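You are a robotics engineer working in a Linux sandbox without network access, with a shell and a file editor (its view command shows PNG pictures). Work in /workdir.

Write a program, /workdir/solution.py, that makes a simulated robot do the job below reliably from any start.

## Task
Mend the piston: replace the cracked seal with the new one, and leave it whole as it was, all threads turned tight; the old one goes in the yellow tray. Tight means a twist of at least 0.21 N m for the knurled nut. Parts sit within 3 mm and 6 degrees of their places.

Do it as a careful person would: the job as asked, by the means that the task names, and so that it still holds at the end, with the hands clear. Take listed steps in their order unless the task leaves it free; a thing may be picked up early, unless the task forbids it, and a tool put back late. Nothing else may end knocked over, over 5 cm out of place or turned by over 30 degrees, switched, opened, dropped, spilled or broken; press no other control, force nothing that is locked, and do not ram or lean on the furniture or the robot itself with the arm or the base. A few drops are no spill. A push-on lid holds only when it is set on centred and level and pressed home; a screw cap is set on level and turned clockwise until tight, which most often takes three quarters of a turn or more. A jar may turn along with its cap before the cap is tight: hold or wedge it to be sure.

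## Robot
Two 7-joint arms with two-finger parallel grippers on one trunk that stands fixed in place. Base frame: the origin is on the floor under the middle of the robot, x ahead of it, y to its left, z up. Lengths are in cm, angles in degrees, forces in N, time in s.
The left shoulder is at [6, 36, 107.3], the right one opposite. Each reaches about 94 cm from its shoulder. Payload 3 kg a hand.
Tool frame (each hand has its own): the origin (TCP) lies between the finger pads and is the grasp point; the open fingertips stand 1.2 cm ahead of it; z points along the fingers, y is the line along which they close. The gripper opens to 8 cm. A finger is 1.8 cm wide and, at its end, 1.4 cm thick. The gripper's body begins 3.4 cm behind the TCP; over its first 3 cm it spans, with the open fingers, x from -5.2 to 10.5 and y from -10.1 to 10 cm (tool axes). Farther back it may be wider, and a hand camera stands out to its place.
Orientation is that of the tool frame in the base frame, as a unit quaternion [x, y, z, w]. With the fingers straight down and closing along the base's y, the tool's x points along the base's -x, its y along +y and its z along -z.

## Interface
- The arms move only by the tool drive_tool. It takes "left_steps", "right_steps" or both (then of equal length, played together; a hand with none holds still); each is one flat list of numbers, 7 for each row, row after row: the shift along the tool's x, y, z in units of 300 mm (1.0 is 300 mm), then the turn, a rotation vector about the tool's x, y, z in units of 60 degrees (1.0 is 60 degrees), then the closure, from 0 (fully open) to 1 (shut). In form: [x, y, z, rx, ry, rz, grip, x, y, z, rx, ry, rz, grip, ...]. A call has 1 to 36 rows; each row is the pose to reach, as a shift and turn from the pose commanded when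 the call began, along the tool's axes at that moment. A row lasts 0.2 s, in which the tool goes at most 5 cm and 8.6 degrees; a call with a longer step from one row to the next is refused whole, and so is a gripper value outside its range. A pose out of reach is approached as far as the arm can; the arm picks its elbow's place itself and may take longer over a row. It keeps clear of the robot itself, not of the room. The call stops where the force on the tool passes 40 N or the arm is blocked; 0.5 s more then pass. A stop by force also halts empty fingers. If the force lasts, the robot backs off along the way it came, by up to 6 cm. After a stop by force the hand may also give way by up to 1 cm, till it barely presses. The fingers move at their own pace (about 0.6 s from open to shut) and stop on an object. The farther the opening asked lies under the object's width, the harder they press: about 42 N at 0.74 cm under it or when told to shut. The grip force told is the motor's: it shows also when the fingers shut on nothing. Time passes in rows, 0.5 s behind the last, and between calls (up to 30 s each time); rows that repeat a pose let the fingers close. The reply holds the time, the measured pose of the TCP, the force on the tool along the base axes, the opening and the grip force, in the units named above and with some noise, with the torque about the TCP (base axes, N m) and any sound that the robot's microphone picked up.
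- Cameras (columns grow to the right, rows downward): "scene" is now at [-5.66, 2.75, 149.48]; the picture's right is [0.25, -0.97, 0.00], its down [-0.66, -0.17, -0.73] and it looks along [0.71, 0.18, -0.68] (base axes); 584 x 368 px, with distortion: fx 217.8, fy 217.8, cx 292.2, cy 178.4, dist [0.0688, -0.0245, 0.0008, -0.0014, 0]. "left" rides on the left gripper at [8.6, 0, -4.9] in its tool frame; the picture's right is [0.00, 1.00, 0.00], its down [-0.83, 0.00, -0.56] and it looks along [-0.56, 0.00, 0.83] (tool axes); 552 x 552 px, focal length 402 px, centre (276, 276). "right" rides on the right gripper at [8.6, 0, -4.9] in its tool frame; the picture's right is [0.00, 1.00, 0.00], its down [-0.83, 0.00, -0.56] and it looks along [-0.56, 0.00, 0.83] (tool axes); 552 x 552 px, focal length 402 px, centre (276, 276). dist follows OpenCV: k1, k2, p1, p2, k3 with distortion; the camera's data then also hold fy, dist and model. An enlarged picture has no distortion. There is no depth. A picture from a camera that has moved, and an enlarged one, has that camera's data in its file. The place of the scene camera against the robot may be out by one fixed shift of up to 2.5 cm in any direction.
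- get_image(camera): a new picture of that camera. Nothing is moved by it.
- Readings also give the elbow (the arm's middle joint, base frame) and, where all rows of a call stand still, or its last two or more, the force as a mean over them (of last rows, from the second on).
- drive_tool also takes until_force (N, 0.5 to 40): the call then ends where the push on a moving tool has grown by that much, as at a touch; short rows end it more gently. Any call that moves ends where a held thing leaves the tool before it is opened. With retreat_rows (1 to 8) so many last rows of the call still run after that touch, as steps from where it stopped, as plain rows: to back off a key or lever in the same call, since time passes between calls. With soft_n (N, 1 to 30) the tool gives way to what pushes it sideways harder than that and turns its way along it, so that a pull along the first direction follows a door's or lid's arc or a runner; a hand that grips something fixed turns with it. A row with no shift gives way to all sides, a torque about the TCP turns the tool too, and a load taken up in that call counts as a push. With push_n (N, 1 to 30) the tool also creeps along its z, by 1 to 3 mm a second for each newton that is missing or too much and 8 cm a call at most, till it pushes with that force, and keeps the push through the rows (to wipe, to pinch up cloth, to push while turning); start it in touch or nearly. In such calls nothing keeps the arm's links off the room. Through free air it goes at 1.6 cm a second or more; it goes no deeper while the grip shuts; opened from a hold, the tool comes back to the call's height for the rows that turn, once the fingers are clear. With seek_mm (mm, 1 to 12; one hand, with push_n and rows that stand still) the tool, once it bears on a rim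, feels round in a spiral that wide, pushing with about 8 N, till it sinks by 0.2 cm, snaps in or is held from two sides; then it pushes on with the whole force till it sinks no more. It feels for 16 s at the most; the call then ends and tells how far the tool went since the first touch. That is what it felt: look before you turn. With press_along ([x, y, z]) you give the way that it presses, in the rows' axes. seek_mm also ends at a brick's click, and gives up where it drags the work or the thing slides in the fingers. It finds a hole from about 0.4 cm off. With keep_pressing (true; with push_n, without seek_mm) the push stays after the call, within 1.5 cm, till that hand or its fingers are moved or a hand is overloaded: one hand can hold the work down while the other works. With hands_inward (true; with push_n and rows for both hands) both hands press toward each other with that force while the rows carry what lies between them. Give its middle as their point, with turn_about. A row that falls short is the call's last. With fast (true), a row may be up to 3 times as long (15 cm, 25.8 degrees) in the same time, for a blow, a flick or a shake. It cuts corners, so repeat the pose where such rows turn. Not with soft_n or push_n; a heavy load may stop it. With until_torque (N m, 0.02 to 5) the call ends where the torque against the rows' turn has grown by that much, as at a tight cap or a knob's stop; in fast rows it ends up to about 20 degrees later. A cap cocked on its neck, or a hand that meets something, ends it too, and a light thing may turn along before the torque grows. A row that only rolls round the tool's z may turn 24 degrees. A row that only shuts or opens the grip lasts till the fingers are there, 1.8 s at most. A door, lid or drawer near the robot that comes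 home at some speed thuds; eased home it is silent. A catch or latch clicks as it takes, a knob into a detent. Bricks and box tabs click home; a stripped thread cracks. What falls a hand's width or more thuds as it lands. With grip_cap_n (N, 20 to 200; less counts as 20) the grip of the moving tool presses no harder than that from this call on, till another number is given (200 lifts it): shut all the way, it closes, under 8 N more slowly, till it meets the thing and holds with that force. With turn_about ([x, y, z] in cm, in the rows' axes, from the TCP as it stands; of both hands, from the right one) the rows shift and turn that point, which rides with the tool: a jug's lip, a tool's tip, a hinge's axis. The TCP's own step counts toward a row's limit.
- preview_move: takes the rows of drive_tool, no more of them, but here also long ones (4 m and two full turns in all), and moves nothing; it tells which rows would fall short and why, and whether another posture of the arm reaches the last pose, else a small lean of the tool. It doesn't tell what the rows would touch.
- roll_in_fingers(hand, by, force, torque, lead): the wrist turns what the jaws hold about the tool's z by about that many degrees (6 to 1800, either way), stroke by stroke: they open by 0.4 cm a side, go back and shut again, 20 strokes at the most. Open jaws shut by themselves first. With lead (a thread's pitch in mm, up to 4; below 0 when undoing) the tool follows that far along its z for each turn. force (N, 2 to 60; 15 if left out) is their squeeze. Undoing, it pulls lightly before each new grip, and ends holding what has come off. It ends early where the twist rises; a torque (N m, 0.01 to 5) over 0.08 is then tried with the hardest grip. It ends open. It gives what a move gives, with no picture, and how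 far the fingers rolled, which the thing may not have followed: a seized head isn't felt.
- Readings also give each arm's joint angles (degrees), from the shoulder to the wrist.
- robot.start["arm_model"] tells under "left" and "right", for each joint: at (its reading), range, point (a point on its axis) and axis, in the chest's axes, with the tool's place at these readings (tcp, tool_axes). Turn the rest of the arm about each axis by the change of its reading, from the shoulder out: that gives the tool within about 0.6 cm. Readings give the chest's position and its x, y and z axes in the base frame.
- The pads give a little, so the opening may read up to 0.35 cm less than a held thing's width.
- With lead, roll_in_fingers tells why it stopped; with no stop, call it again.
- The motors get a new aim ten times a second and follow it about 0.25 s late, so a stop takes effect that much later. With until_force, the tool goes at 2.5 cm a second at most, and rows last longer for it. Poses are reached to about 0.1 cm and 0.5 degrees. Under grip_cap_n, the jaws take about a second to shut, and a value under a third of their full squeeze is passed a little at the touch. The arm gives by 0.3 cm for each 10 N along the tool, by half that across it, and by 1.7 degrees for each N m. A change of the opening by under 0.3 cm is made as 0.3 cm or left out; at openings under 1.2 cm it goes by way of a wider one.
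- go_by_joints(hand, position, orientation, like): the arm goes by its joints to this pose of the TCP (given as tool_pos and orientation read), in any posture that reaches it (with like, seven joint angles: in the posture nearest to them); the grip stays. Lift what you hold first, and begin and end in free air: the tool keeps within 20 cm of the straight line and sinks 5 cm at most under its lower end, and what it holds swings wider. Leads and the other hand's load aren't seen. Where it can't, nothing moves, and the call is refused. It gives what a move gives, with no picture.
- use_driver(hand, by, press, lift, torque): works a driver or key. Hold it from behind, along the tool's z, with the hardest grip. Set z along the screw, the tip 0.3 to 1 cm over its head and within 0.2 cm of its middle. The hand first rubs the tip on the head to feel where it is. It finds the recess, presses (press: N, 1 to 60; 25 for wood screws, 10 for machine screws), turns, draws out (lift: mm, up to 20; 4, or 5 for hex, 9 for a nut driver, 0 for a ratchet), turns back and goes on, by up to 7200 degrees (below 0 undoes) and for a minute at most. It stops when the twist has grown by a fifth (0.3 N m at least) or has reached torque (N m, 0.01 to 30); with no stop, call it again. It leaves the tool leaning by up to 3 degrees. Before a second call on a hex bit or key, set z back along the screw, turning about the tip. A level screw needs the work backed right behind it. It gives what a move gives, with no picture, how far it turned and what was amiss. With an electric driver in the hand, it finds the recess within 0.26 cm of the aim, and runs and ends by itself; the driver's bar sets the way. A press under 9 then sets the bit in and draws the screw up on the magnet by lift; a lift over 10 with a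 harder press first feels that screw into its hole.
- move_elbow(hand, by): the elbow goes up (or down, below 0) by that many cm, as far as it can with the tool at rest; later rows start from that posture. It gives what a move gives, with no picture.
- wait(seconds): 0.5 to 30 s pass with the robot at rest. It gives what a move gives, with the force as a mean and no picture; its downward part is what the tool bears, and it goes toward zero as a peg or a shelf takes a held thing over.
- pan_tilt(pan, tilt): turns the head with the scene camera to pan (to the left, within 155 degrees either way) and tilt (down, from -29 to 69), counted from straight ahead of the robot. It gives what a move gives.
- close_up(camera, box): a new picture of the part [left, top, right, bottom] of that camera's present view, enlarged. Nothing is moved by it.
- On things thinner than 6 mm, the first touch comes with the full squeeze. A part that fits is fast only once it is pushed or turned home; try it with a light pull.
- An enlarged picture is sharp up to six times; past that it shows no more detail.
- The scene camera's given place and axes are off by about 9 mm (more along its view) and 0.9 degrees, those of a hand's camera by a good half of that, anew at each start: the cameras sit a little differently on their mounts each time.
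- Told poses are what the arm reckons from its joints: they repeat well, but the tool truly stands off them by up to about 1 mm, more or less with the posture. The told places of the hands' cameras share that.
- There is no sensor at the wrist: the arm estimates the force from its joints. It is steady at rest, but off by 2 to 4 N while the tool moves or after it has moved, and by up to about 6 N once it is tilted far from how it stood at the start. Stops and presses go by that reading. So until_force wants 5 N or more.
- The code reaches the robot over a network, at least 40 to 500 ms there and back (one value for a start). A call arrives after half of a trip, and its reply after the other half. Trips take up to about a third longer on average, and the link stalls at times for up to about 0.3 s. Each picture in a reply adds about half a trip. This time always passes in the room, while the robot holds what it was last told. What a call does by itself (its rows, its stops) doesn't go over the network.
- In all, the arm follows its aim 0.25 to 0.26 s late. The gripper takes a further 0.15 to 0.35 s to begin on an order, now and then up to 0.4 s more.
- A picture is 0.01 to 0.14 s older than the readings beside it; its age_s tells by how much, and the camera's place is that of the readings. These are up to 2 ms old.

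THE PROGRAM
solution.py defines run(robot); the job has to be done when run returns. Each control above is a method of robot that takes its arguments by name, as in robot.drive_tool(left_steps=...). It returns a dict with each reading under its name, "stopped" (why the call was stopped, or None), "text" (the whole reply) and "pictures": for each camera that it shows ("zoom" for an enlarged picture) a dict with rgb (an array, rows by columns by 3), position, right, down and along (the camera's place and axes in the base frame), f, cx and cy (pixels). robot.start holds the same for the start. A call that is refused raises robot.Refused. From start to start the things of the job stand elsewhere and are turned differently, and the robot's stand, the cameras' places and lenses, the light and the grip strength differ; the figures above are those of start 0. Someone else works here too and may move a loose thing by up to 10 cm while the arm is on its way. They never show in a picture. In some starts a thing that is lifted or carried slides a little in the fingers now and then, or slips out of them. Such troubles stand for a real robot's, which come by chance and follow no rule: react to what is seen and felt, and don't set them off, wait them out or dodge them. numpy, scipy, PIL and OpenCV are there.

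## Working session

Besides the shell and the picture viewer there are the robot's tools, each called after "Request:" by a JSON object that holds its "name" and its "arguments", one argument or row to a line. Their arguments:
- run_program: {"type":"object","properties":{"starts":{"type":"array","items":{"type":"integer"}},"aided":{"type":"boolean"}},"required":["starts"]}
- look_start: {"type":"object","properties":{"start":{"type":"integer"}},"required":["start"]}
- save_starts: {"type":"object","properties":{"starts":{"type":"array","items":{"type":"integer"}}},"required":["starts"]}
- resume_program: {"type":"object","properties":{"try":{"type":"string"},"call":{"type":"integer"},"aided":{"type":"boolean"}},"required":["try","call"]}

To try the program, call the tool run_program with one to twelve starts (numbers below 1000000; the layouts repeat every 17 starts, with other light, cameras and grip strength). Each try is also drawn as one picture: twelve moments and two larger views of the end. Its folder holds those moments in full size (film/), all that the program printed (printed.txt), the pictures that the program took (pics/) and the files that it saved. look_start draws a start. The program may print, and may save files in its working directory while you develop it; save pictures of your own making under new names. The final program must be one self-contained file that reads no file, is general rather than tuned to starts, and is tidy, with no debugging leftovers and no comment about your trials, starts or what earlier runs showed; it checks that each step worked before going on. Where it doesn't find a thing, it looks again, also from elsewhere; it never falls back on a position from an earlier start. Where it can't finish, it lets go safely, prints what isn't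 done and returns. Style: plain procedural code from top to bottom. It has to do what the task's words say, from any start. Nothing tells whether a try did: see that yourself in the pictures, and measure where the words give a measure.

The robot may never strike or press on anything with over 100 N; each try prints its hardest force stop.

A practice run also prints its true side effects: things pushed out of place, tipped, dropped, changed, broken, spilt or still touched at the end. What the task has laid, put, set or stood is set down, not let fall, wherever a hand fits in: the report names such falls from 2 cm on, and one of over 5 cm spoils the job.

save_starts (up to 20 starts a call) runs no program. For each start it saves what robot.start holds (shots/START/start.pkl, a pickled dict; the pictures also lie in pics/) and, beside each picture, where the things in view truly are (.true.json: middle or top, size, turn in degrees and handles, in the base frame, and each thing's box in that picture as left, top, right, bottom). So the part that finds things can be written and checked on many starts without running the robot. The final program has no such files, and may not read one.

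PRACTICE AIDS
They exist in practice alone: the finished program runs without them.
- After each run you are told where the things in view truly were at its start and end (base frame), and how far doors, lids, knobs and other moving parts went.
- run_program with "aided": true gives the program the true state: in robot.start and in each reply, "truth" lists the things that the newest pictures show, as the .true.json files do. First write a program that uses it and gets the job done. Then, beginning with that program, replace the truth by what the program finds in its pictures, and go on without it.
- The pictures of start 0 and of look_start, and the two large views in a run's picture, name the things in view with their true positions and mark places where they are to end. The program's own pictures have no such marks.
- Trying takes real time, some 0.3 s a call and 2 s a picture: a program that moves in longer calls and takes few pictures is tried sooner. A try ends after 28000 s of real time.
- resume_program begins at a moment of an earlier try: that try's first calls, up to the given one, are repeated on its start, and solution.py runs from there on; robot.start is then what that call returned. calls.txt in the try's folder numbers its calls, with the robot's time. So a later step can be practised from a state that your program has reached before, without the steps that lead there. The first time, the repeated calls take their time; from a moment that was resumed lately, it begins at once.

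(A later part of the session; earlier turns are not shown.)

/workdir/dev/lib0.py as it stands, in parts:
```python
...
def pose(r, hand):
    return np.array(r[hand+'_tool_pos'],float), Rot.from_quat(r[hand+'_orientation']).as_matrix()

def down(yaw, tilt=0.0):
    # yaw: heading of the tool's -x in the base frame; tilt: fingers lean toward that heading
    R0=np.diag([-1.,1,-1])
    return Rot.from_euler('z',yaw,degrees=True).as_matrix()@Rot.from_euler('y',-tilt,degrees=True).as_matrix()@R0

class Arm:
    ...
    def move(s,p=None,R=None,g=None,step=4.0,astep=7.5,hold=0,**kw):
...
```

View /workdir/pics/m.png

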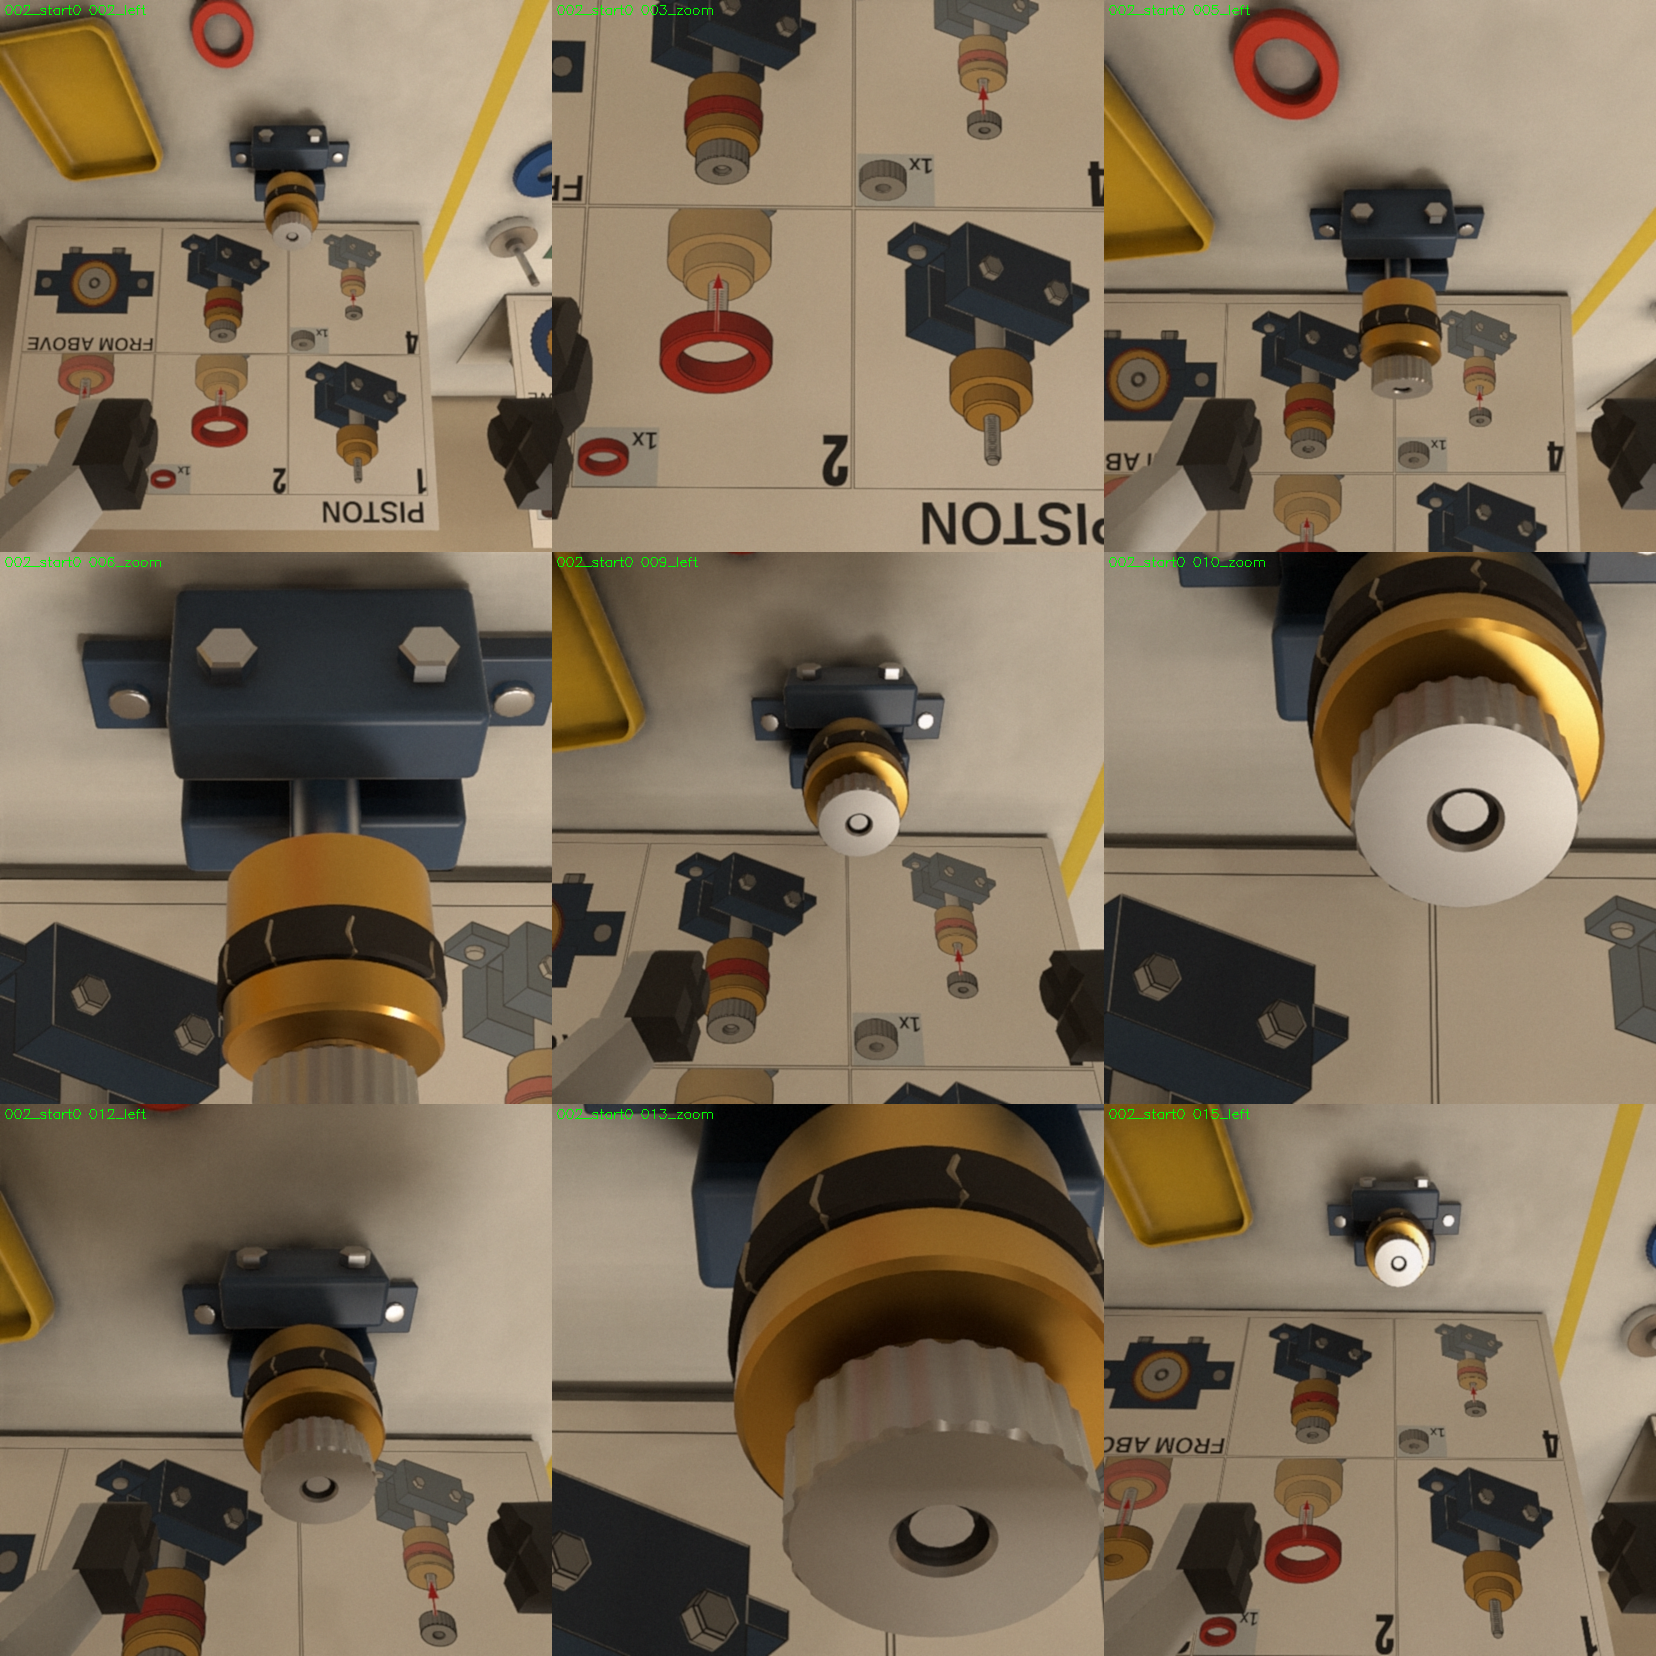

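```bash
cd /workdir; cat >> dev/lib0.py <<'EOF'

def show(tag,r,hand,names=('knurled nut','brass crown disc','cracked seal','new seal')):
    txt=[l for l in r['text'].split('\n') if not (l.startswith(('left','right','chest','head','clock')))]
    T={t['name']:(t.get('centre'),t.get('yaw'),t.get('tilt')) for t in r.get('truth',[]) if t['name'] in names}
    print(tag,'t',r['clock'],'p',r[hand+'_tool_pos'],'q',r[hand+'_orientation'],'F',r[hand+'_ft_force'],'T',r[hand+'_wrist_torque'],'w',r[hand+'_gripper_width'],r[hand+'_finger_force'],'j7',r[hand+'_joint angles'][6],'|',r['stopped'],txt,T)
EOF
cat dev/lib0.py > solution.py; cat >> solution.py <<'EOF'

def run(robot):
    T={t['name']:t for t in robot.start['truth']}
    c=np.array(T['knurled nut']['centre']); yaw=T['knurled nut']['yaw']+90
    hand='left' if c[1]>0 else 'right'
    a=Arm(robot,hand)
    r=a.move(c+[0,0,15],down(yaw,0),g=0.4)
    r=a.move(c+[0,0,0.8],down(yaw,0),step=2,hold=2); show('at',r,hand)
    r=robot.get_image(camera=hand)
    r=a.move(g=0.66,hold=4); show('shut',r,hand)
    r=robot.get_image(camera=hand); show('img',r,hand)
    r=robot.roll_in_fingers(hand=hand,by=-360,force=30,lead=-1,torque=1.0); show('roll',r,hand)
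    r=robot.get_image(camera=hand); show('img',r,hand)
    r=robot.roll_in_fingers(hand=hand,by=-720,force=15,lead=-1); show('roll',r,hand)
    r=robot.get_image(camera=hand); show('img',r,hand)
    r=robot.roll_in_fingers(hand=hand,by=-720,force=15,lead=-1); show('roll',r,hand)
    r=robot.get_image(camera=hand); show('img',r,hand)
EOF
```

```text
(no output)
```

Request:
{"name": "run_program", "arguments": {
  "starts": [0],
  "aided": true
}}

```text
start 0: the program crashed; ended at 9 s after 5 calls; force stops 0; side effects: ps nut is still touched; picture: runs/003_start0/film.png
truly, at the start (base frame, cm): new seal middle [64.6, 20.1, 74.5], turned -66.0 degrees; brass crown disc middle [68.2, 30.8, 83.1], turned -45.0 degrees; knurled nut middle [68.2, 30.8, 84.4], turned -45.0 degrees; cracked seal middle [68.2, 30.8, 82.1], turned -45.0 degrees; tray top [76.7, 15.4, 74.4], turned -37.0 degrees; walnut tamper grip middle [46.0, 44.5, 75.8], turned -45.0 degrees; brass pommel middle [43.0, 38.7, 74.9], turned -45.0 degrees; blue levelling collar middle [52.2, 49.4, 74.5], turned -45.0 degrees; tamping disc middle [58.1, 55.7, 77.7], turned -45.0 degrees; red towel middle [30.5, 70.4, 76.2], its own corners [[26.9, 66.0, 74.3], [38.8, 63.9, 75.3], [38.6, 69.0, 74.3], [20.8, 77.1, 74.3]], 22% lying open
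truly, at the end (base frame, cm): new seal middle [64.6, 20.1, 74.5], turned -66.0 degrees; brass crown disc middle [68.2, 30.8, 83.1], turned -45.0 degrees; knurled nut middle [68.2, 30.8, 84.4], turned -45.0 degrees; cracked seal middle [68.2, 30.8, 82.1], turned -45.0 degrees; tray top [76.7, 15.4, 74.4], turned -37.0 degrees; leaflet middle [85.6, 38.5, 87.3], turned -46.0 degrees; yellow tray middle [76.7, 15.4, 75.1], turned -37.0 degrees; blue levelling collar middle [52.2, 49.4, 74.5], turned -45.0 degrees; walnut tamper grip middle [46.0, 44.5, 75.8], turned -45.0 degrees; brass pommel middle [43.0, 38.7, 74.9], turned -45.0 degrees; tamping disc middle [58.1, 55.7, 77.7], turned -45.0 degrees
at t 6.6 p [68.21, 30.82, 85.17] q [-0.384, 0.923, -0.002, -0.001] F [0.7, 0.9, 1.8] T [-0.06, 0.0, -0.03] w 4.8 0.1 j7 57.4 | None [] {'new seal': ([64.6, 20.1, 74.5], -66.0, 0), 'brass crown disc': ([68.2, 30.8, 83.1], -45.0, 0), 'knurled nut': ([68.2, 30.8, 84.4], -45.0, 0), 'cracked seal': ([68.2, 30.8, 82.1], -45.0, 0)}
shut t 8.9 p [68.28, 30.75, 85.18] q [-0.384, 0.923, -0.002, -0.001] F [1.6, -1.6, 2.0] T [-0.32, 0.16, -0.05] w 2.97 16.8 j7 57.4 | None [] {'new seal': ([64.6, 20.1, 74.5], -66.0, 0), 'brass crown disc': ([68.2, 30.8, 83.1], -45.0, 0), 'knurled nut': ([68.2, 30.8, 84.4], -45.0, 0), 'cracked seal': ([68.2, 30.8, 82.1], -45.0, 0)}
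Traceback (most recent call last):
  File "solution.py", line 47, in run
    r=robot.get_image(camera=hand); show('img',r,hand)
                                    ~~~~^^^^^^^^^^^^^^
  File "solution.py", line 36, in show
    print(tag,'t',r['clock'],'p',r[hand+'_tool_pos'],'q',r[hand+'_orientation'],'F',r[hand+'_ft_force'],'T',r[hand+'_wrist_torque'],'w',r[hand+'_gripper_width'],r[hand+'_finger_force'],'j7',r[hand+'_joint angles'][6],'|',r['stopped'],txt,T)
                  ~^^^^^^^^^
KeyError: 'clock'
```

```bash
cd /workdir; python3 - <<'EOF'
for f in ['dev/lib0.py','solution.py']:
    s=open(f).read()
    s=s.replace("    print(tag,'t'","    if 'clock' not in r: print(tag,list(r.keys()),T); return\n    print(tag,'t'")
    open(f,'w').write(s)
EOF
```

```text
(no output)
```

Request:
{"name": "run_program", "arguments": {
  "starts": [0],
  "aided": true
}}

```text
start 0: the program ran to its end; ended at 170 s after 11 calls; force stops 0; side effects: none; picture: runs/004_start0/film.png
truly, at the start (base frame, cm): new seal middle [64.6, 20.1, 74.5], turned -66.0 degrees; brass crown disc middle [68.2, 30.8, 83.1], turned -45.0 degrees; knurled nut middle [68.2, 30.8, 84.4], turned -45.0 degrees; cracked seal middle [68.2, 30.8, 82.1], turned -45.0 degrees; tray top [76.7, 15.4, 74.4], turned -37.0 degrees; walnut tamper grip middle [46.0, 44.5, 75.8], turned -45.0 degrees; brass pommel middle [43.0, 38.7, 74.9], turned -45.0 degrees; blue levelling collar middle [52.2, 49.4, 74.5], turned -45.0 degrees; tamping disc middle [58.1, 55.7, 77.7], turned -45.0 degrees; red towel middle [30.5, 70.4, 76.2], its own corners [[26.9, 66.0, 74.3], [38.8, 63.9, 75.3], [38.6, 69.0, 74.3], [20.8, 77.1, 74.3]], 22% lying open
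truly, at the end (base frame, cm): new seal middle [64.6, 20.1, 74.5], turned -66.0 degrees; brass crown disc middle [68.2, 30.8, 83.1], turned -45.0 degrees; knurled nut middle [68.2, 30.8, 85.0], turned -49.0 degrees; cracked seal middle [68.2, 30.8, 82.1], turned -45.0 degrees; tray top [76.7, 15.4, 74.4], turned -37.0 degrees; leaflet middle [85.6, 38.5, 87.3], turned -46.0 degrees; yellow tray middle [76.7, 15.4, 75.1], turned -37.0 degrees; blue levelling collar middle [52.2, 49.4, 74.5], turned -45.0 degrees; walnut tamper grip middle [46.0, 44.5, 75.8], turned -45.0 degrees; brass pommel middle [43.0, 38.7, 74.9], turned -45.0 degrees; tamping disc middle [58.1, 55.7, 77.7], turned -45.0 degrees
68.2, 30.8, 84.4], -45.0, 0), 'cracked seal': ([68.2, 30.8, 82.1], -45.0, 0)}
shut t 7.8 p [68.26, 30.75, 85.19] q [-0.383, 0.924, 0.002, 0.001] F [4.6, 0.7, 1.2] T [-0.2, 0.12, -0.01] w 2.97 16.4 j7 57.0 | None [] {'new seal': ([64.6, 20.1, 74.5], -66.0, 0), 'brass crown disc': ([68.2, 30.8, 83.1], -45.0, 0), 'knurled nut': ([68.2, 30.8, 84.4], -45.0, 0), 'cracked seal': ([68.2, 30.8, 82.1], -45.0, 0)}
img ['stopped', 'text', 'taken', 'truth', 'pictures'] {'new seal': ([64.6, 20.1, 74.5], -66.0, 0), 'brass crown disc': ([68.2, 30.8, 83.1], -45.0, 0), 'knurled nut': ([68.2, 30.8, 84.4], -45.0, 0), 'cracked seal': ([68.2, 30.8, 82.1], -45.0, 0)}
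roll t 42.2 p [68.28, 30.73, 85.28] q [-0.386, 0.923, -0.001, -0.002] F [0.2, 2.1, 1.3] T [-0.44, 0.08, 0.19] w 4.54 0.1 j7 46.2 | None ['fingers rolled: -360.0', 'strokes: 3'] {'new seal': ([64.6, 20.1, 74.5], -66.0, 0), 'brass crown disc': ([68.2, 30.8, 83.1], -45.0, 0), 'knurled nut': ([68.2, 30.8, 84.5], -45.0, 0), 'cracked seal': ([68.2, 30.8, 82.1], -45.0, 0)}
img ['stopped', 'text', 'taken', 'truth', 'pictures'] {'new seal': ([64.6, 20.1, 74.5], -66.0, 0), 'brass crown disc': ([68.2, 30.8, 83.1], -45.0, 0), 'knurled nut': ([68.2, 30.8, 84.5], -45.0, 0), 'cracked seal': ([68.2, 30.8, 82.1], -45.0, 0)}
roll t 105.8 p [68.26, 30.71, 85.47] q [-0.385, 0.923, -0.008, -0.005] F [1.1, 0.6, 2.2] T [-0.15, 0.29, 0.08] w 4.56 0.0 j7 45.4 | None ['fingers rolled: -720.0', 'strokes: 5'] {'new seal': ([64.6, 20.1, 74.5], -66.0, 0), 'brass crown disc': ([68.2, 30.8, 83.1], -45.0, 0), 'knurled nut': ([68.2, 30.8, 84.8], -46.0, 0), 'cracked seal': ([68.2, 30.8, 82.1], -45.0, 0)}
img ['stopped', 'text', 'taken', 'truth', 'pictures'] {'new seal': ([64.6, 20.1, 74.5], -66.0, 0), 'brass crown disc': ([68.2, 30.8, 83.1], -45.0, 0), 'knurled nut': ([68.2, 30.8, 84.8], -46.0, 0), 'cracked seal': ([68.2, 30.8, 82.1], -45.0, 0)}
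roll t 169.6 p [68.29, 30.74, 85.57] q [-0.389, 0.921, -0.015, -0.008] F [1.4, 0.8, 1.2] T [-0.26, 0.12, 0.03] w 4.56 0.0 j7 44.9 | None ['fingers rolled: -720.0', 'strokes: 5'] {'new seal': ([64.6, 20.1, 74.5], -66.0, 0), 'brass crown disc': ([68.2, 30.8, 83.1], -45.0, 0), 'knurled nut': ([68.2, 30.8, 85.0], -49.0, 0), 'cracked seal': ([68.2, 30.8, 82.1], -45.0, 0)}
img ['stopped', 'text', 'taken', 'truth', 'pictures'] {'new seal': ([64.6, 20.1, 74.5], -66.0, 0), 'brass crown disc': ([68.2, 30.8, 83.1], -45.0, 0), 'knurled nut': ([68.2, 30.8, 85.0], -49.0, 0), 'cracked seal': ([68.2, 30.8, 82.1], -45.0, 0)}
```

```bash
cd /workdir; cat dev/lib0.py > solution.py; cat >> solution.py <<'EOF'

def run(robot):
    hand='left'; c=np.array([68.2,30.8,84.4]); yaw=45
    a=Arm(robot,hand) if 'clock' in robot.start else None
    if a is None:
        robot.start=robot.wait(seconds=0.5); a=Arm(robot,hand)
    a.g=0.4
    r=a.move(c+[0,0,0.8+0.62],down(yaw,0),hold=2); show('at',r,hand)
    for k in range(5):
        r=robot.roll_in_fingers(hand=hand,by=-720,force=15,lead=-1.25); show('roll',r,hand)
        robot.get_image(camera=hand)
        a.p,a.R=pose(r,hand)
        if r[hand+'_finger_force']>3: break
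        r=a.move([c[0],c[1],a.p[2]],down(yaw,0),hold=2); show('at',r,hand)
EOF
```

```text
(no output)
```

Request:
{"name": "resume_program", "arguments": {
  "try": "runs/004_start0",
  "call": 10,
  "aided": true
}}

```text
start 0: the program ran to its end; ended at 288 s after 6 calls; force stops 0; side effects: ps nut is still touched; picture: runs/005_start0/film.png
truly, at the start (base frame, cm): new seal middle [64.6, 20.1, 74.5], turned -66.0 degrees; brass crown disc middle [68.2, 30.8, 83.1], turned -45.0 degrees; knurled nut middle [68.2, 30.8, 84.4], turned -45.0 degrees; cracked seal middle [68.2, 30.8, 82.1], turned -45.0 degrees; tray top [76.7, 15.4, 74.4], turned -37.0 degrees; walnut tamper grip middle [46.0, 44.5, 75.8], turned -45.0 degrees; brass pommel middle [43.0, 38.7, 74.9], turned -45.0 degrees; blue levelling collar middle [52.2, 49.4, 74.5], turned -45.0 degrees; tamping disc middle [58.1, 55.7, 77.7], turned -45.0 degrees; red towel middle [30.5, 70.4, 76.2], its own corners [[26.9, 66.0, 74.3], [38.8, 63.9, 75.3], [38.6, 69.0, 74.3], [20.8, 77.1, 74.3]], 22% lying open
truly, at the end (base frame, cm): new seal middle [64.6, 20.1, 74.5], turned -66.0 degrees; brass crown disc middle [68.2, 30.8, 83.1], turned -45.0 degrees; knurled nut middle [68.3, 30.8, 85.7], turned -162.0 degrees; cracked seal middle [68.2, 30.8, 82.1], turned -45.0 degrees; tray top [76.7, 15.4, 74.4], turned -37.0 degrees; leaflet middle [85.6, 38.5, 87.3], turned -46.0 degrees; yellow tray middle [76.7, 15.4, 75.1], turned -37.0 degrees; blue levelling collar middle [52.2, 49.4, 74.5], turned -45.0 degrees; walnut tamper grip middle [46.0, 44.5, 75.8], turned -45.0 degrees; brass pommel middle [43.0, 38.7, 74.9], turned -45.0 degrees; tamping disc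 middle [58.1, 55.7, 77.7], turned -45.0 degrees
at t 170.9 p [68.22, 30.83, 85.81] q [-0.383, 0.924, -0.001, 0.001] F [2.1, 1.0, 1.0] T [-0.18, 0.42, -0.03] w 4.86 0.1 j7 45.9 | None [] {'new seal': ([64.6, 20.1, 74.5], -66.0, 0), 'brass crown disc': ([68.2, 30.8, 83.1], -45.0, 0), 'knurled nut': ([68.2, 30.8, 85.0], -49.0, 0), 'cracked seal': ([68.2, 30.8, 82.1], -45.0, 0)}
roll t 241.4 p [68.24, 30.75, 86.06] q [0.131, 0.991, 0.0, 0.0] F [0.3, -0.5, 1.5] T [-0.03, 0.12, -0.07] w 4.6 0.1 j7 -10.0 | None ['fingers rolled: -539.0', 'strokes: 6'] {'new seal': ([64.6, 20.1, 74.5], -66.0, 0), 'brass crown disc': ([68.2, 30.8, 83.1], -45.0, 0), 'knurled nut': ([68.2, 30.8, 85.1], 33.0, 0), 'cracked seal': ([68.2, 30.8, 82.1], -45.0, 0)}
at t 244.6 p [68.21, 30.77, 86.09] q [-0.383, 0.924, 0.001, 0.001] F [1.0, 1.7, 1.0] T [-0.29, 0.15, -0.18] w 4.9 0.1 j7 44.8 | None [] {'new seal': ([64.6, 20.1, 74.5], -66.0, 0), 'brass crown disc': ([68.2, 30.8, 83.1], -45.0, 0), 'knurled nut': ([68.2, 30.8, 85.1], 33.0, 0), 'cracked seal': ([68.2, 30.8, 82.1], -45.0, 0)}
roll t 287.8 p [68.3, 30.77, 86.73] q [0.887, -0.461, 0.002, -0.002] F [0.7, 0.8, -0.3] T [-0.09, 0.2, -0.06] w 2.83 20.7 j7 115.2 | it has come off its thread and is still held ['fingers rolled: -321.0', 'strokes: 6', 'stopped: it has come off its thread and is still held'] {'new seal': ([64.6, 20.1, 74.5], -66.0, 0), 'brass crown disc': ([68.2, 30.8, 83.1], -45.0, 0), 'knurled nut': ([68.3, 30.8, 85.7], -162.0, 0), 'cracked seal': ([68.2, 30.8, 82.1], -45.0, 0)}
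```

```bash
cd /workdir; ls runs; cat runs/005*/printed.txt | cut -c1-420
```

```text
002_start0
003_start0
004_start0
005_start0
at t 170.9 p [68.22, 30.83, 85.81] q [-0.383, 0.924, -0.001, 0.001] F [2.1, 1.0, 1.0] T [-0.18, 0.42, -0.03] w 4.86 0.1 j7 45.9 | None [] {'new seal': ([64.6, 20.1, 74.5], -66.0, 0), 'brass crown disc': ([68.2, 30.8, 83.1], -45.0, 0), 'knurled nut': ([68.2, 30.8, 85.0], -49.0, 0), 'cracked seal': ([68.2, 30.8, 82.1], -45.0, 0)}
roll t 241.4 p [68.24, 30.75, 86.06] q [0.131, 0.991, 0.0, 0.0] F [0.3, -0.5, 1.5] T [-0.03, 0.12, -0.07] w 4.6 0.1 j7 -10.0 | None ['fingers rolled: -539.0', 'strokes: 6'] {'new seal': ([64.6, 20.1, 74.5], -66.0, 0), 'brass crown disc': ([68.2, 30.8, 83.1], -45.0, 0), 'knurled nut': ([68.2, 30.8, 85.1], 33.0, 0), 'cracked seal': ([68.2, 30.8, 82.1], -45.0, 0)}
at t 244.6 p [68.21, 30.77, 86.09] q [-0.383, 0.924, 0.001, 0.001] F [1.0, 1.7, 1.0] T [-0.29, 0.15, -0.18] w 4.9 0.1 j7 44.8 | None [] {'new seal': ([64.6, 20.1, 74.5], -66.0, 0), 'brass crown disc': ([68.2, 30.8, 83.1], -45.0, 0), 'knurled nut': ([68.2, 30.8, 85.1], 33.0, 0), 'cracked seal': ([68.2, 30.8, 82.1], -45.0, 0)}
roll t 287.8 p [68.3, 30.77, 86.73] q [0.887, -0.461, 0.002, -0.002] F [0.7, 0.8, -0.3] T [-0.09, 0.2, -0.06] w 2.83 20.7 j7 115.2 | it has come off its thread and is still held ['fingers rolled: -321.0', 'strokes: 6', 'stopped: it has come off its thread and is still held'] {'new seal': ([64.6, 20.1, 74.5], -66.0, 0), 'brass crown disc': ([68.2, 30.8, 83.1], -45.0, 0), 'knurled nut': ([68.3, 30.8, 85.7], -162.0, 0),
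```

```bash
cd /workdir; cat > dev/lib1.py <<'EOF'
import numpy as np, cv2, pickle, time
from scipy.spatial.transform import Rotation as Rot

def pose(r, hand):
    return np.array(r[hand+'_tool_pos'],float), Rot.from_quat(r[hand+'_orientation']).as_matrix()

def down(yaw, tilt=0.0, side=0.0):
    R0=np.diag([-1.,1,-1])
    return Rot.from_euler('ZYX',[yaw,-tilt,side],degrees=True).as_matrix()@R0

def show(tag,r,hand,names=('knurled nut','brass crown disc','cracked seal','new seal')):
    txt=[l for l in r['text'].split('\n') if not (l.startswith(('left','right','chest','head','clock')))]
    T={t['name'][:3]:(t.get('centre'),t.get('yaw'),t.get('tilt')) for t in r.get('truth',[]) if t['name'] in names}
    if 'clock' not in r: print(tag,T); return
    p,R=pose(r,hand)
    print(tag,'t',r['clock'],'p',r[hand+'_tool_pos'],'yaw %.1f lean %.1f'%(np.degrees(np.arctan2(-R[1,0],-R[0,0])),np.degrees(np.arccos(min(1,-R[2,2])))),'F',r[hand+'_ft_force'],'T',r[hand+'_wrist_torque'],'w',r[hand+'_gripper_width'],r[hand+'_finger_force'],'j7',r[hand+'_joint angles'][6],'|',txt,T)

class Arm:
    def __init__(s, robot, hand):
        s.robot=robot; s.hand=hand
        s.last=robot.start if 'clock' in robot.start else robot.wait(seconds=0.5)
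        s.sync(s.last); s.g=1-s.last[hand+'_gripper_width']/8; s.g=min(1,max(0,s.g)); s.log=[]
    def sync(s,r):
        s.last=r; s.p,s.R=pose(r,s.hand)
    def rows(s,rows,**kw):
        r=s.robot.drive_tool(**{s.hand+'_steps':[float(x) for row in rows for x in row]},**kw)
        s.sync(r); return r
    def move(s,p=None,R=None,w=None,step=4.5,astep=8,hold=0,**kw):
        p=s.p if p is None else np.array(p,float); R=s.R if R is None else R
        if w is not None: s.g=1-w/8
        d=s.R.T@(p-s.p); rv=Rot.from_matrix(s.R.T@R).as_rotvec(degrees=True)
        n=int(max(1,np.ceil(np.linalg.norm(d)/step),np.ceil(np.linalg.norm(rv)/astep)))
        assert n+hold<=36
        return s.rows([list(d*i/n/30)+list(rv*i/n/60)+[s.g] for i in list(range(1,n+1))+[n]*hold],**kw)
    def grip(s,w,hold=0,**kw):
        s.g=1-w/8
        return s.rows([[0]*6+[s.g]]*(1+hold),**kw)
    def roll(s,by,**kw):
        n=int(np.ceil(abs(by)/23.9))
        return s.rows([[0,0,0,0,0,by*i/n/60,s.g] for i in range(1,n+1)],**kw)
    def yaw(s): return np.degrees(np.arctan2(-s.R[1,0],-s.R[0,0]))
    def j7(s): return s.last[s.hand+'_joint angles'][6]
    def shot(s,tag,at=None,half=3.0):
        r=s.robot.get_image(camera=s.hand) if at is None else None
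        if at is not None:
            C=s.p+s.R@[8.6,0,-4.9]; d=s.R.T@(np.array(at)-C)
            z=d@[-0.5615,0,0.8275]; u=276+402*d[1]/z; v=276+402*(d@[-0.8275,0,-0.5615])/z; h=max(46,402*half/z)
            u=np.clip(u,h,552-h); v=np.clip(v,h,552-h)
            r=s.robot.close_up(camera=s.hand,box=[int(u-h),int(v-h),int(u-h)+int(2*h),int(v-h)+int(2*h)])
        pic=list(r['pictures'].values())[0]
        s.log.append(dict(tag=tag,pic=pic,p=s.p,R=s.R,w=s.last[s.hand+'_gripper_width'],truth=r.get('truth')))
        pickle.dump(s.log,open('log.pkl','wb'))
        show('  '+tag,r,s.hand)
        return r
EOF
cat dev/lib1.py > solution.py; cat >> solution.py <<'EOF'

def run(robot):
    T={t['name']:t for t in robot.start['truth']}
    c=np.array([68.24,30.75,84.4]); yaw=45
    hand='left'
    f=np.array([.7071,.7071,0]); l=np.array([-.7071,.7071,0]); Z=np.array([0,0,1.])
    def P(z,df=0,dl=0): return np.array([c[0],c[1],z])+df*f+dl*l
    a=Arm(robot,hand)
    S=lambda tag,r: show(tag,r,hand)
    a.move(P(100),down(yaw),w=8)
    for i,(z,df,dl,y,t,sd) in enumerate([(96,-3,0,yaw,0,0),(90,-6,0,yaw,20,0),(88,0,0,yaw,0,0),(88,0,0,yaw+45,0,0),(88,0,0,yaw-90,0,0),(88,0,0,yaw-180,0,0)]):
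        a.move(P(z,df,dl),down(y,t,sd),hold=1); S('view',a.last); a.shot('cal',P(84),3.0)
    a.move(P(85.15),down(yaw-180),w=4.2,step=2)
    S('roll',a.roll(a.j7()+190))
    z=85.15
    for k in range(12):
        a.move(P(z),down(a.yaw()),hold=0)
        S('grip',a.grip(2.2))
        S('turn',a.roll(-285)); z+=0.125*285/360
        if k>=6:
            z0=a.p[2]
            r=a.move(a.p+0.5*Z,step=0.25,until_force=7); S('pull',r)
            if not r['stopped']: break
            a.move([a.p[0],a.p[1],z0])
        S('open',a.grip(4.2))
        S('back',a.roll(285))
    S('lift',a.move(P(89),down(a.yaw()),step=1))
    a.shot('nut held',a.p+a.R@[0,0,0.3],2.5)
    a.shot('all')
    # park nut
    a.move(P(89,-9,8),down(yaw-30)); a.move(P(76.5,-9,8),down(yaw-30))
    S('set',a.move(P(75.0,-9,8),step=0.2,until_force=6))
    S('open',a.grip(5.5)); a.move(P(89,-9,8)); a.shot('nut parked',P(75,-9,8),3)
    # disc
    a.move(P(88),down(yaw),w=6); a.shot('no nut',P(84),3.0)
    S('at',a.move(P(84.0),down(yaw),step=2)); S('grip',a.grip(3.4))
    S('lift',a.move(P(88),step=0.5,until_force=25))
    a.shot('disc held',a.p+a.R@[0,0,0.3],2.8); a.shot('all')
    a.move(P(88,-1,12),down(yaw-60)); a.move(P(76.5,-1,12),down(yaw-60))
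    S('set',a.move(P(75.0,-1,12),step=0.2,until_force=6))
    S('open',a.grip(6)); a.move(P(89,-1,12)); a.shot('disc parked',P(75,-1,12),3)
    # old seal
    a.move(P(88),down(yaw),w=6.5); a.shot('no disc',P(83),3.0)
    S('at',a.move(P(82.9),down(yaw),step=2)); S('grip',a.grip(4.1)); a.shot('old gripped',a.p+a.R@[0,0,0.3],3)
    S('lift',a.move(P(83.5),step=0.2,until_force=25))
    S('lift',a.move(P(87.5),step=0.5,until_force=25))
    a.shot('old held',a.p+a.R@[0,0,0.3],3); a.shot('bare',P(83),3.0)
EOF
```

```text
(no output)
```

Request:
{"name": "run_program", "arguments": {
  "starts": [0],
  "aided": true
}}

```text
start 0: the program ran to its end; ended at 134 s after 87 calls; force stops 0; side effects: ps worn is still touched; picture: runs/006_start0/film.png
truly, at the start (base frame, cm): new seal middle [64.6, 20.1, 74.5], turned -66.0 degrees; brass crown disc middle [68.2, 30.8, 83.1], turned -45.0 degrees; knurled nut middle [68.2, 30.8, 84.4], turned -45.0 degrees; cracked seal middle [68.2, 30.8, 82.1], turned -45.0 degrees; tray top [76.7, 15.4, 74.4], turned -37.0 degrees; walnut tamper grip middle [46.0, 44.5, 75.8], turned -45.0 degrees; brass pommel middle [43.0, 38.7, 74.9], turned -45.0 degrees; blue levelling collar middle [52.2, 49.4, 74.5], turned -45.0 degrees; tamping disc middle [58.1, 55.7, 77.7], turned -45.0 degrees; red towel middle [30.5, 70.4, 76.2], its own corners [[26.9, 66.0, 74.3], [38.8, 63.9, 75.3], [38.6, 69.0, 74.3], [20.8, 77.1, 74.3]], 22% lying open
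truly, at the end (base frame, cm): new seal middle [64.6, 20.1, 74.5], turned -66.0 degrees; brass crown disc middle [59.1, 38.4, 74.5], turned -105.0 degrees; knurled nut middle [56.2, 30.0, 74.8], turned 50.0 degrees; cracked seal middle [68.2, 30.9, 85.7], turned -44.0 degrees; tray top [76.7, 15.4, 74.4], turned -37.0 degrees; leaflet middle [85.6, 38.5, 87.3], turned -46.0 degrees; yellow tray middle [76.7, 15.4, 75.1], turned -37.0 degrees; blue levelling collar middle [52.2, 49.4, 74.5], turned -45.0 degrees; walnut tamper grip middle [46.0, 44.5, 75.8], turned -45.0 degrees; brass pommel middle [43.0, 38.7, 74.9], turned -45.0 degrees; tamping disc middle [58.1, 55.7, 77.7], turned -45.0 degrees
tool got"] {'new': ([64.6, 20.1, 74.5], -66.0, 0), 'bra': ([59.1, 38.4, 74.5], -105.0, 0), 'knu': ([56.2, 30.0, 74.8], 50.0, 0), 'cra': ([68.2, 30.8, 82.1], -45.0, 0)}
open t 122.6 p [59.03, 38.5, 75.35] yaw -15.2 lean 0.4 F [0.7, 2.5, 3.2] T [-0.44, 0.09, 0.01] w 5.96 0.0 j7 -0.1 | [] {'new': ([64.6, 20.1, 74.5], -66.0, 0), 'bra': ([59.1, 38.4, 74.5], -105.0, 0), 'knu': ([56.2, 30.0, 74.8], 50.0, 0), 'cra': ([68.2, 30.8, 82.1], -45.0, 0)}
  disc parked {'new': ([64.6, 20.1, 74.5], -66.0, 0), 'bra': ([59.1, 38.4, 74.5], -105.0, 0), 'knu': ([56.2, 30.0, 74.8], 50.0, 0), 'cra': ([68.2, 30.8, 82.1], -45.0, 0)}
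  no disc {'new': ([64.6, 20.1, 74.5], -66.0, 0), 'bra': ([59.1, 38.4, 74.5], -105.0, 0), 'knu': ([56.2, 30.0, 74.8], 50.0, 0), 'cra': ([68.2, 30.8, 82.1], -45.0, 0)}
at t 128.2 p [68.17, 30.63, 82.84] yaw 44.6 lean 0.1 F [3.0, 0.8, 2.0] T [-0.14, 0.45, 0.01] w 6.46 0.1 j7 58.3 | [] {'new': ([64.6, 20.1, 74.5], -66.0, 0), 'bra': ([59.1, 38.4, 74.5], -105.0, 0), 'knu': ([56.2, 30.0, 74.8], 50.0, 0), 'cra': ([68.2, 30.8, 82.1], -45.0, 0)}
grip t 129.5 p [68.16, 30.67, 82.84] yaw 44.6 lean 0.2 F [3.0, 1.5, 1.8] T [-0.18, 0.5, -0.01] w 4.35 12.8 j7 58.3 | [] {'new': ([64.6, 20.1, 74.5], -66.0, 0), 'bra': ([59.1, 38.4, 74.5], -105.0, 0), 'knu': ([56.2, 30.0, 74.8], 50.0, 0), 'cra': ([68.2, 30.8, 82.1], -45.0, 0)}
  old gripped {'new': ([64.6, 20.1, 74.5], -66.0, 0), 'bra': ([59.1, 38.4, 74.5], -105.0, 0), 'knu': ([56.2, 30.0, 74.8], 50.0, 0), 'cra': ([68.2, 30.8, 82.1], -45.0, 0)}
lift t 131.2 p [68.23, 30.68, 83.47] yaw 44.6 lean 0.1 F [-0.3, 0.1, -1.0] T [-0.07, 0.23, -0.11] w 4.35 11.9 j7 58.0 | [] {'new': ([64.6, 20.1, 74.5], -66.0, 0), 'bra': ([59.1, 38.4, 74.5], -105.0, 0), 'knu': ([56.2, 30.0, 74.8], 50.0, 0), 'cra': ([68.3, 30.8, 82.7], -45.0, 2)}
lift t 133.2 p [68.24, 30.81, 86.78] yaw 44.6 lean 0.3 F [1.0, 0.9, 0.9] T [-0.13, 0.25, -0.14] w 4.09 1.6 j7 57.0 | ['stopped in row 8 (left hand): the held thing left the tool; the commanded pose is now the measured one'] {'new': ([64.6, 20.1, 74.5], -66.0, 0), 'bra': ([59.1, 38.4, 74.5], -105.0, 0), 'knu': ([56.2, 30.0, 74.8], 50.0, 0), 'cra': ([68.2, 30.9, 85.8], -44.0, 15)}
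  old held {'new': ([64.6, 20.1, 74.5], -66.0, 0), 'bra': ([59.1, 38.4, 74.5], -105.0, 0), 'knu': ([56.2, 30.0, 74.8], 50.0, 0), 'cra': ([68.2, 30.9, 85.8], -44.0, 15)}
  bare {'new': ([64.6, 20.1, 74.5], -66.0, 0), 'bra': ([59.1, 38.4, 74.5], -105.0, 0), 'knu': ([56.2, 30.0, 74.8], 50.0, 0), 'cra': ([68.2, 30.9, 85.7], -44.0, 15)}
```

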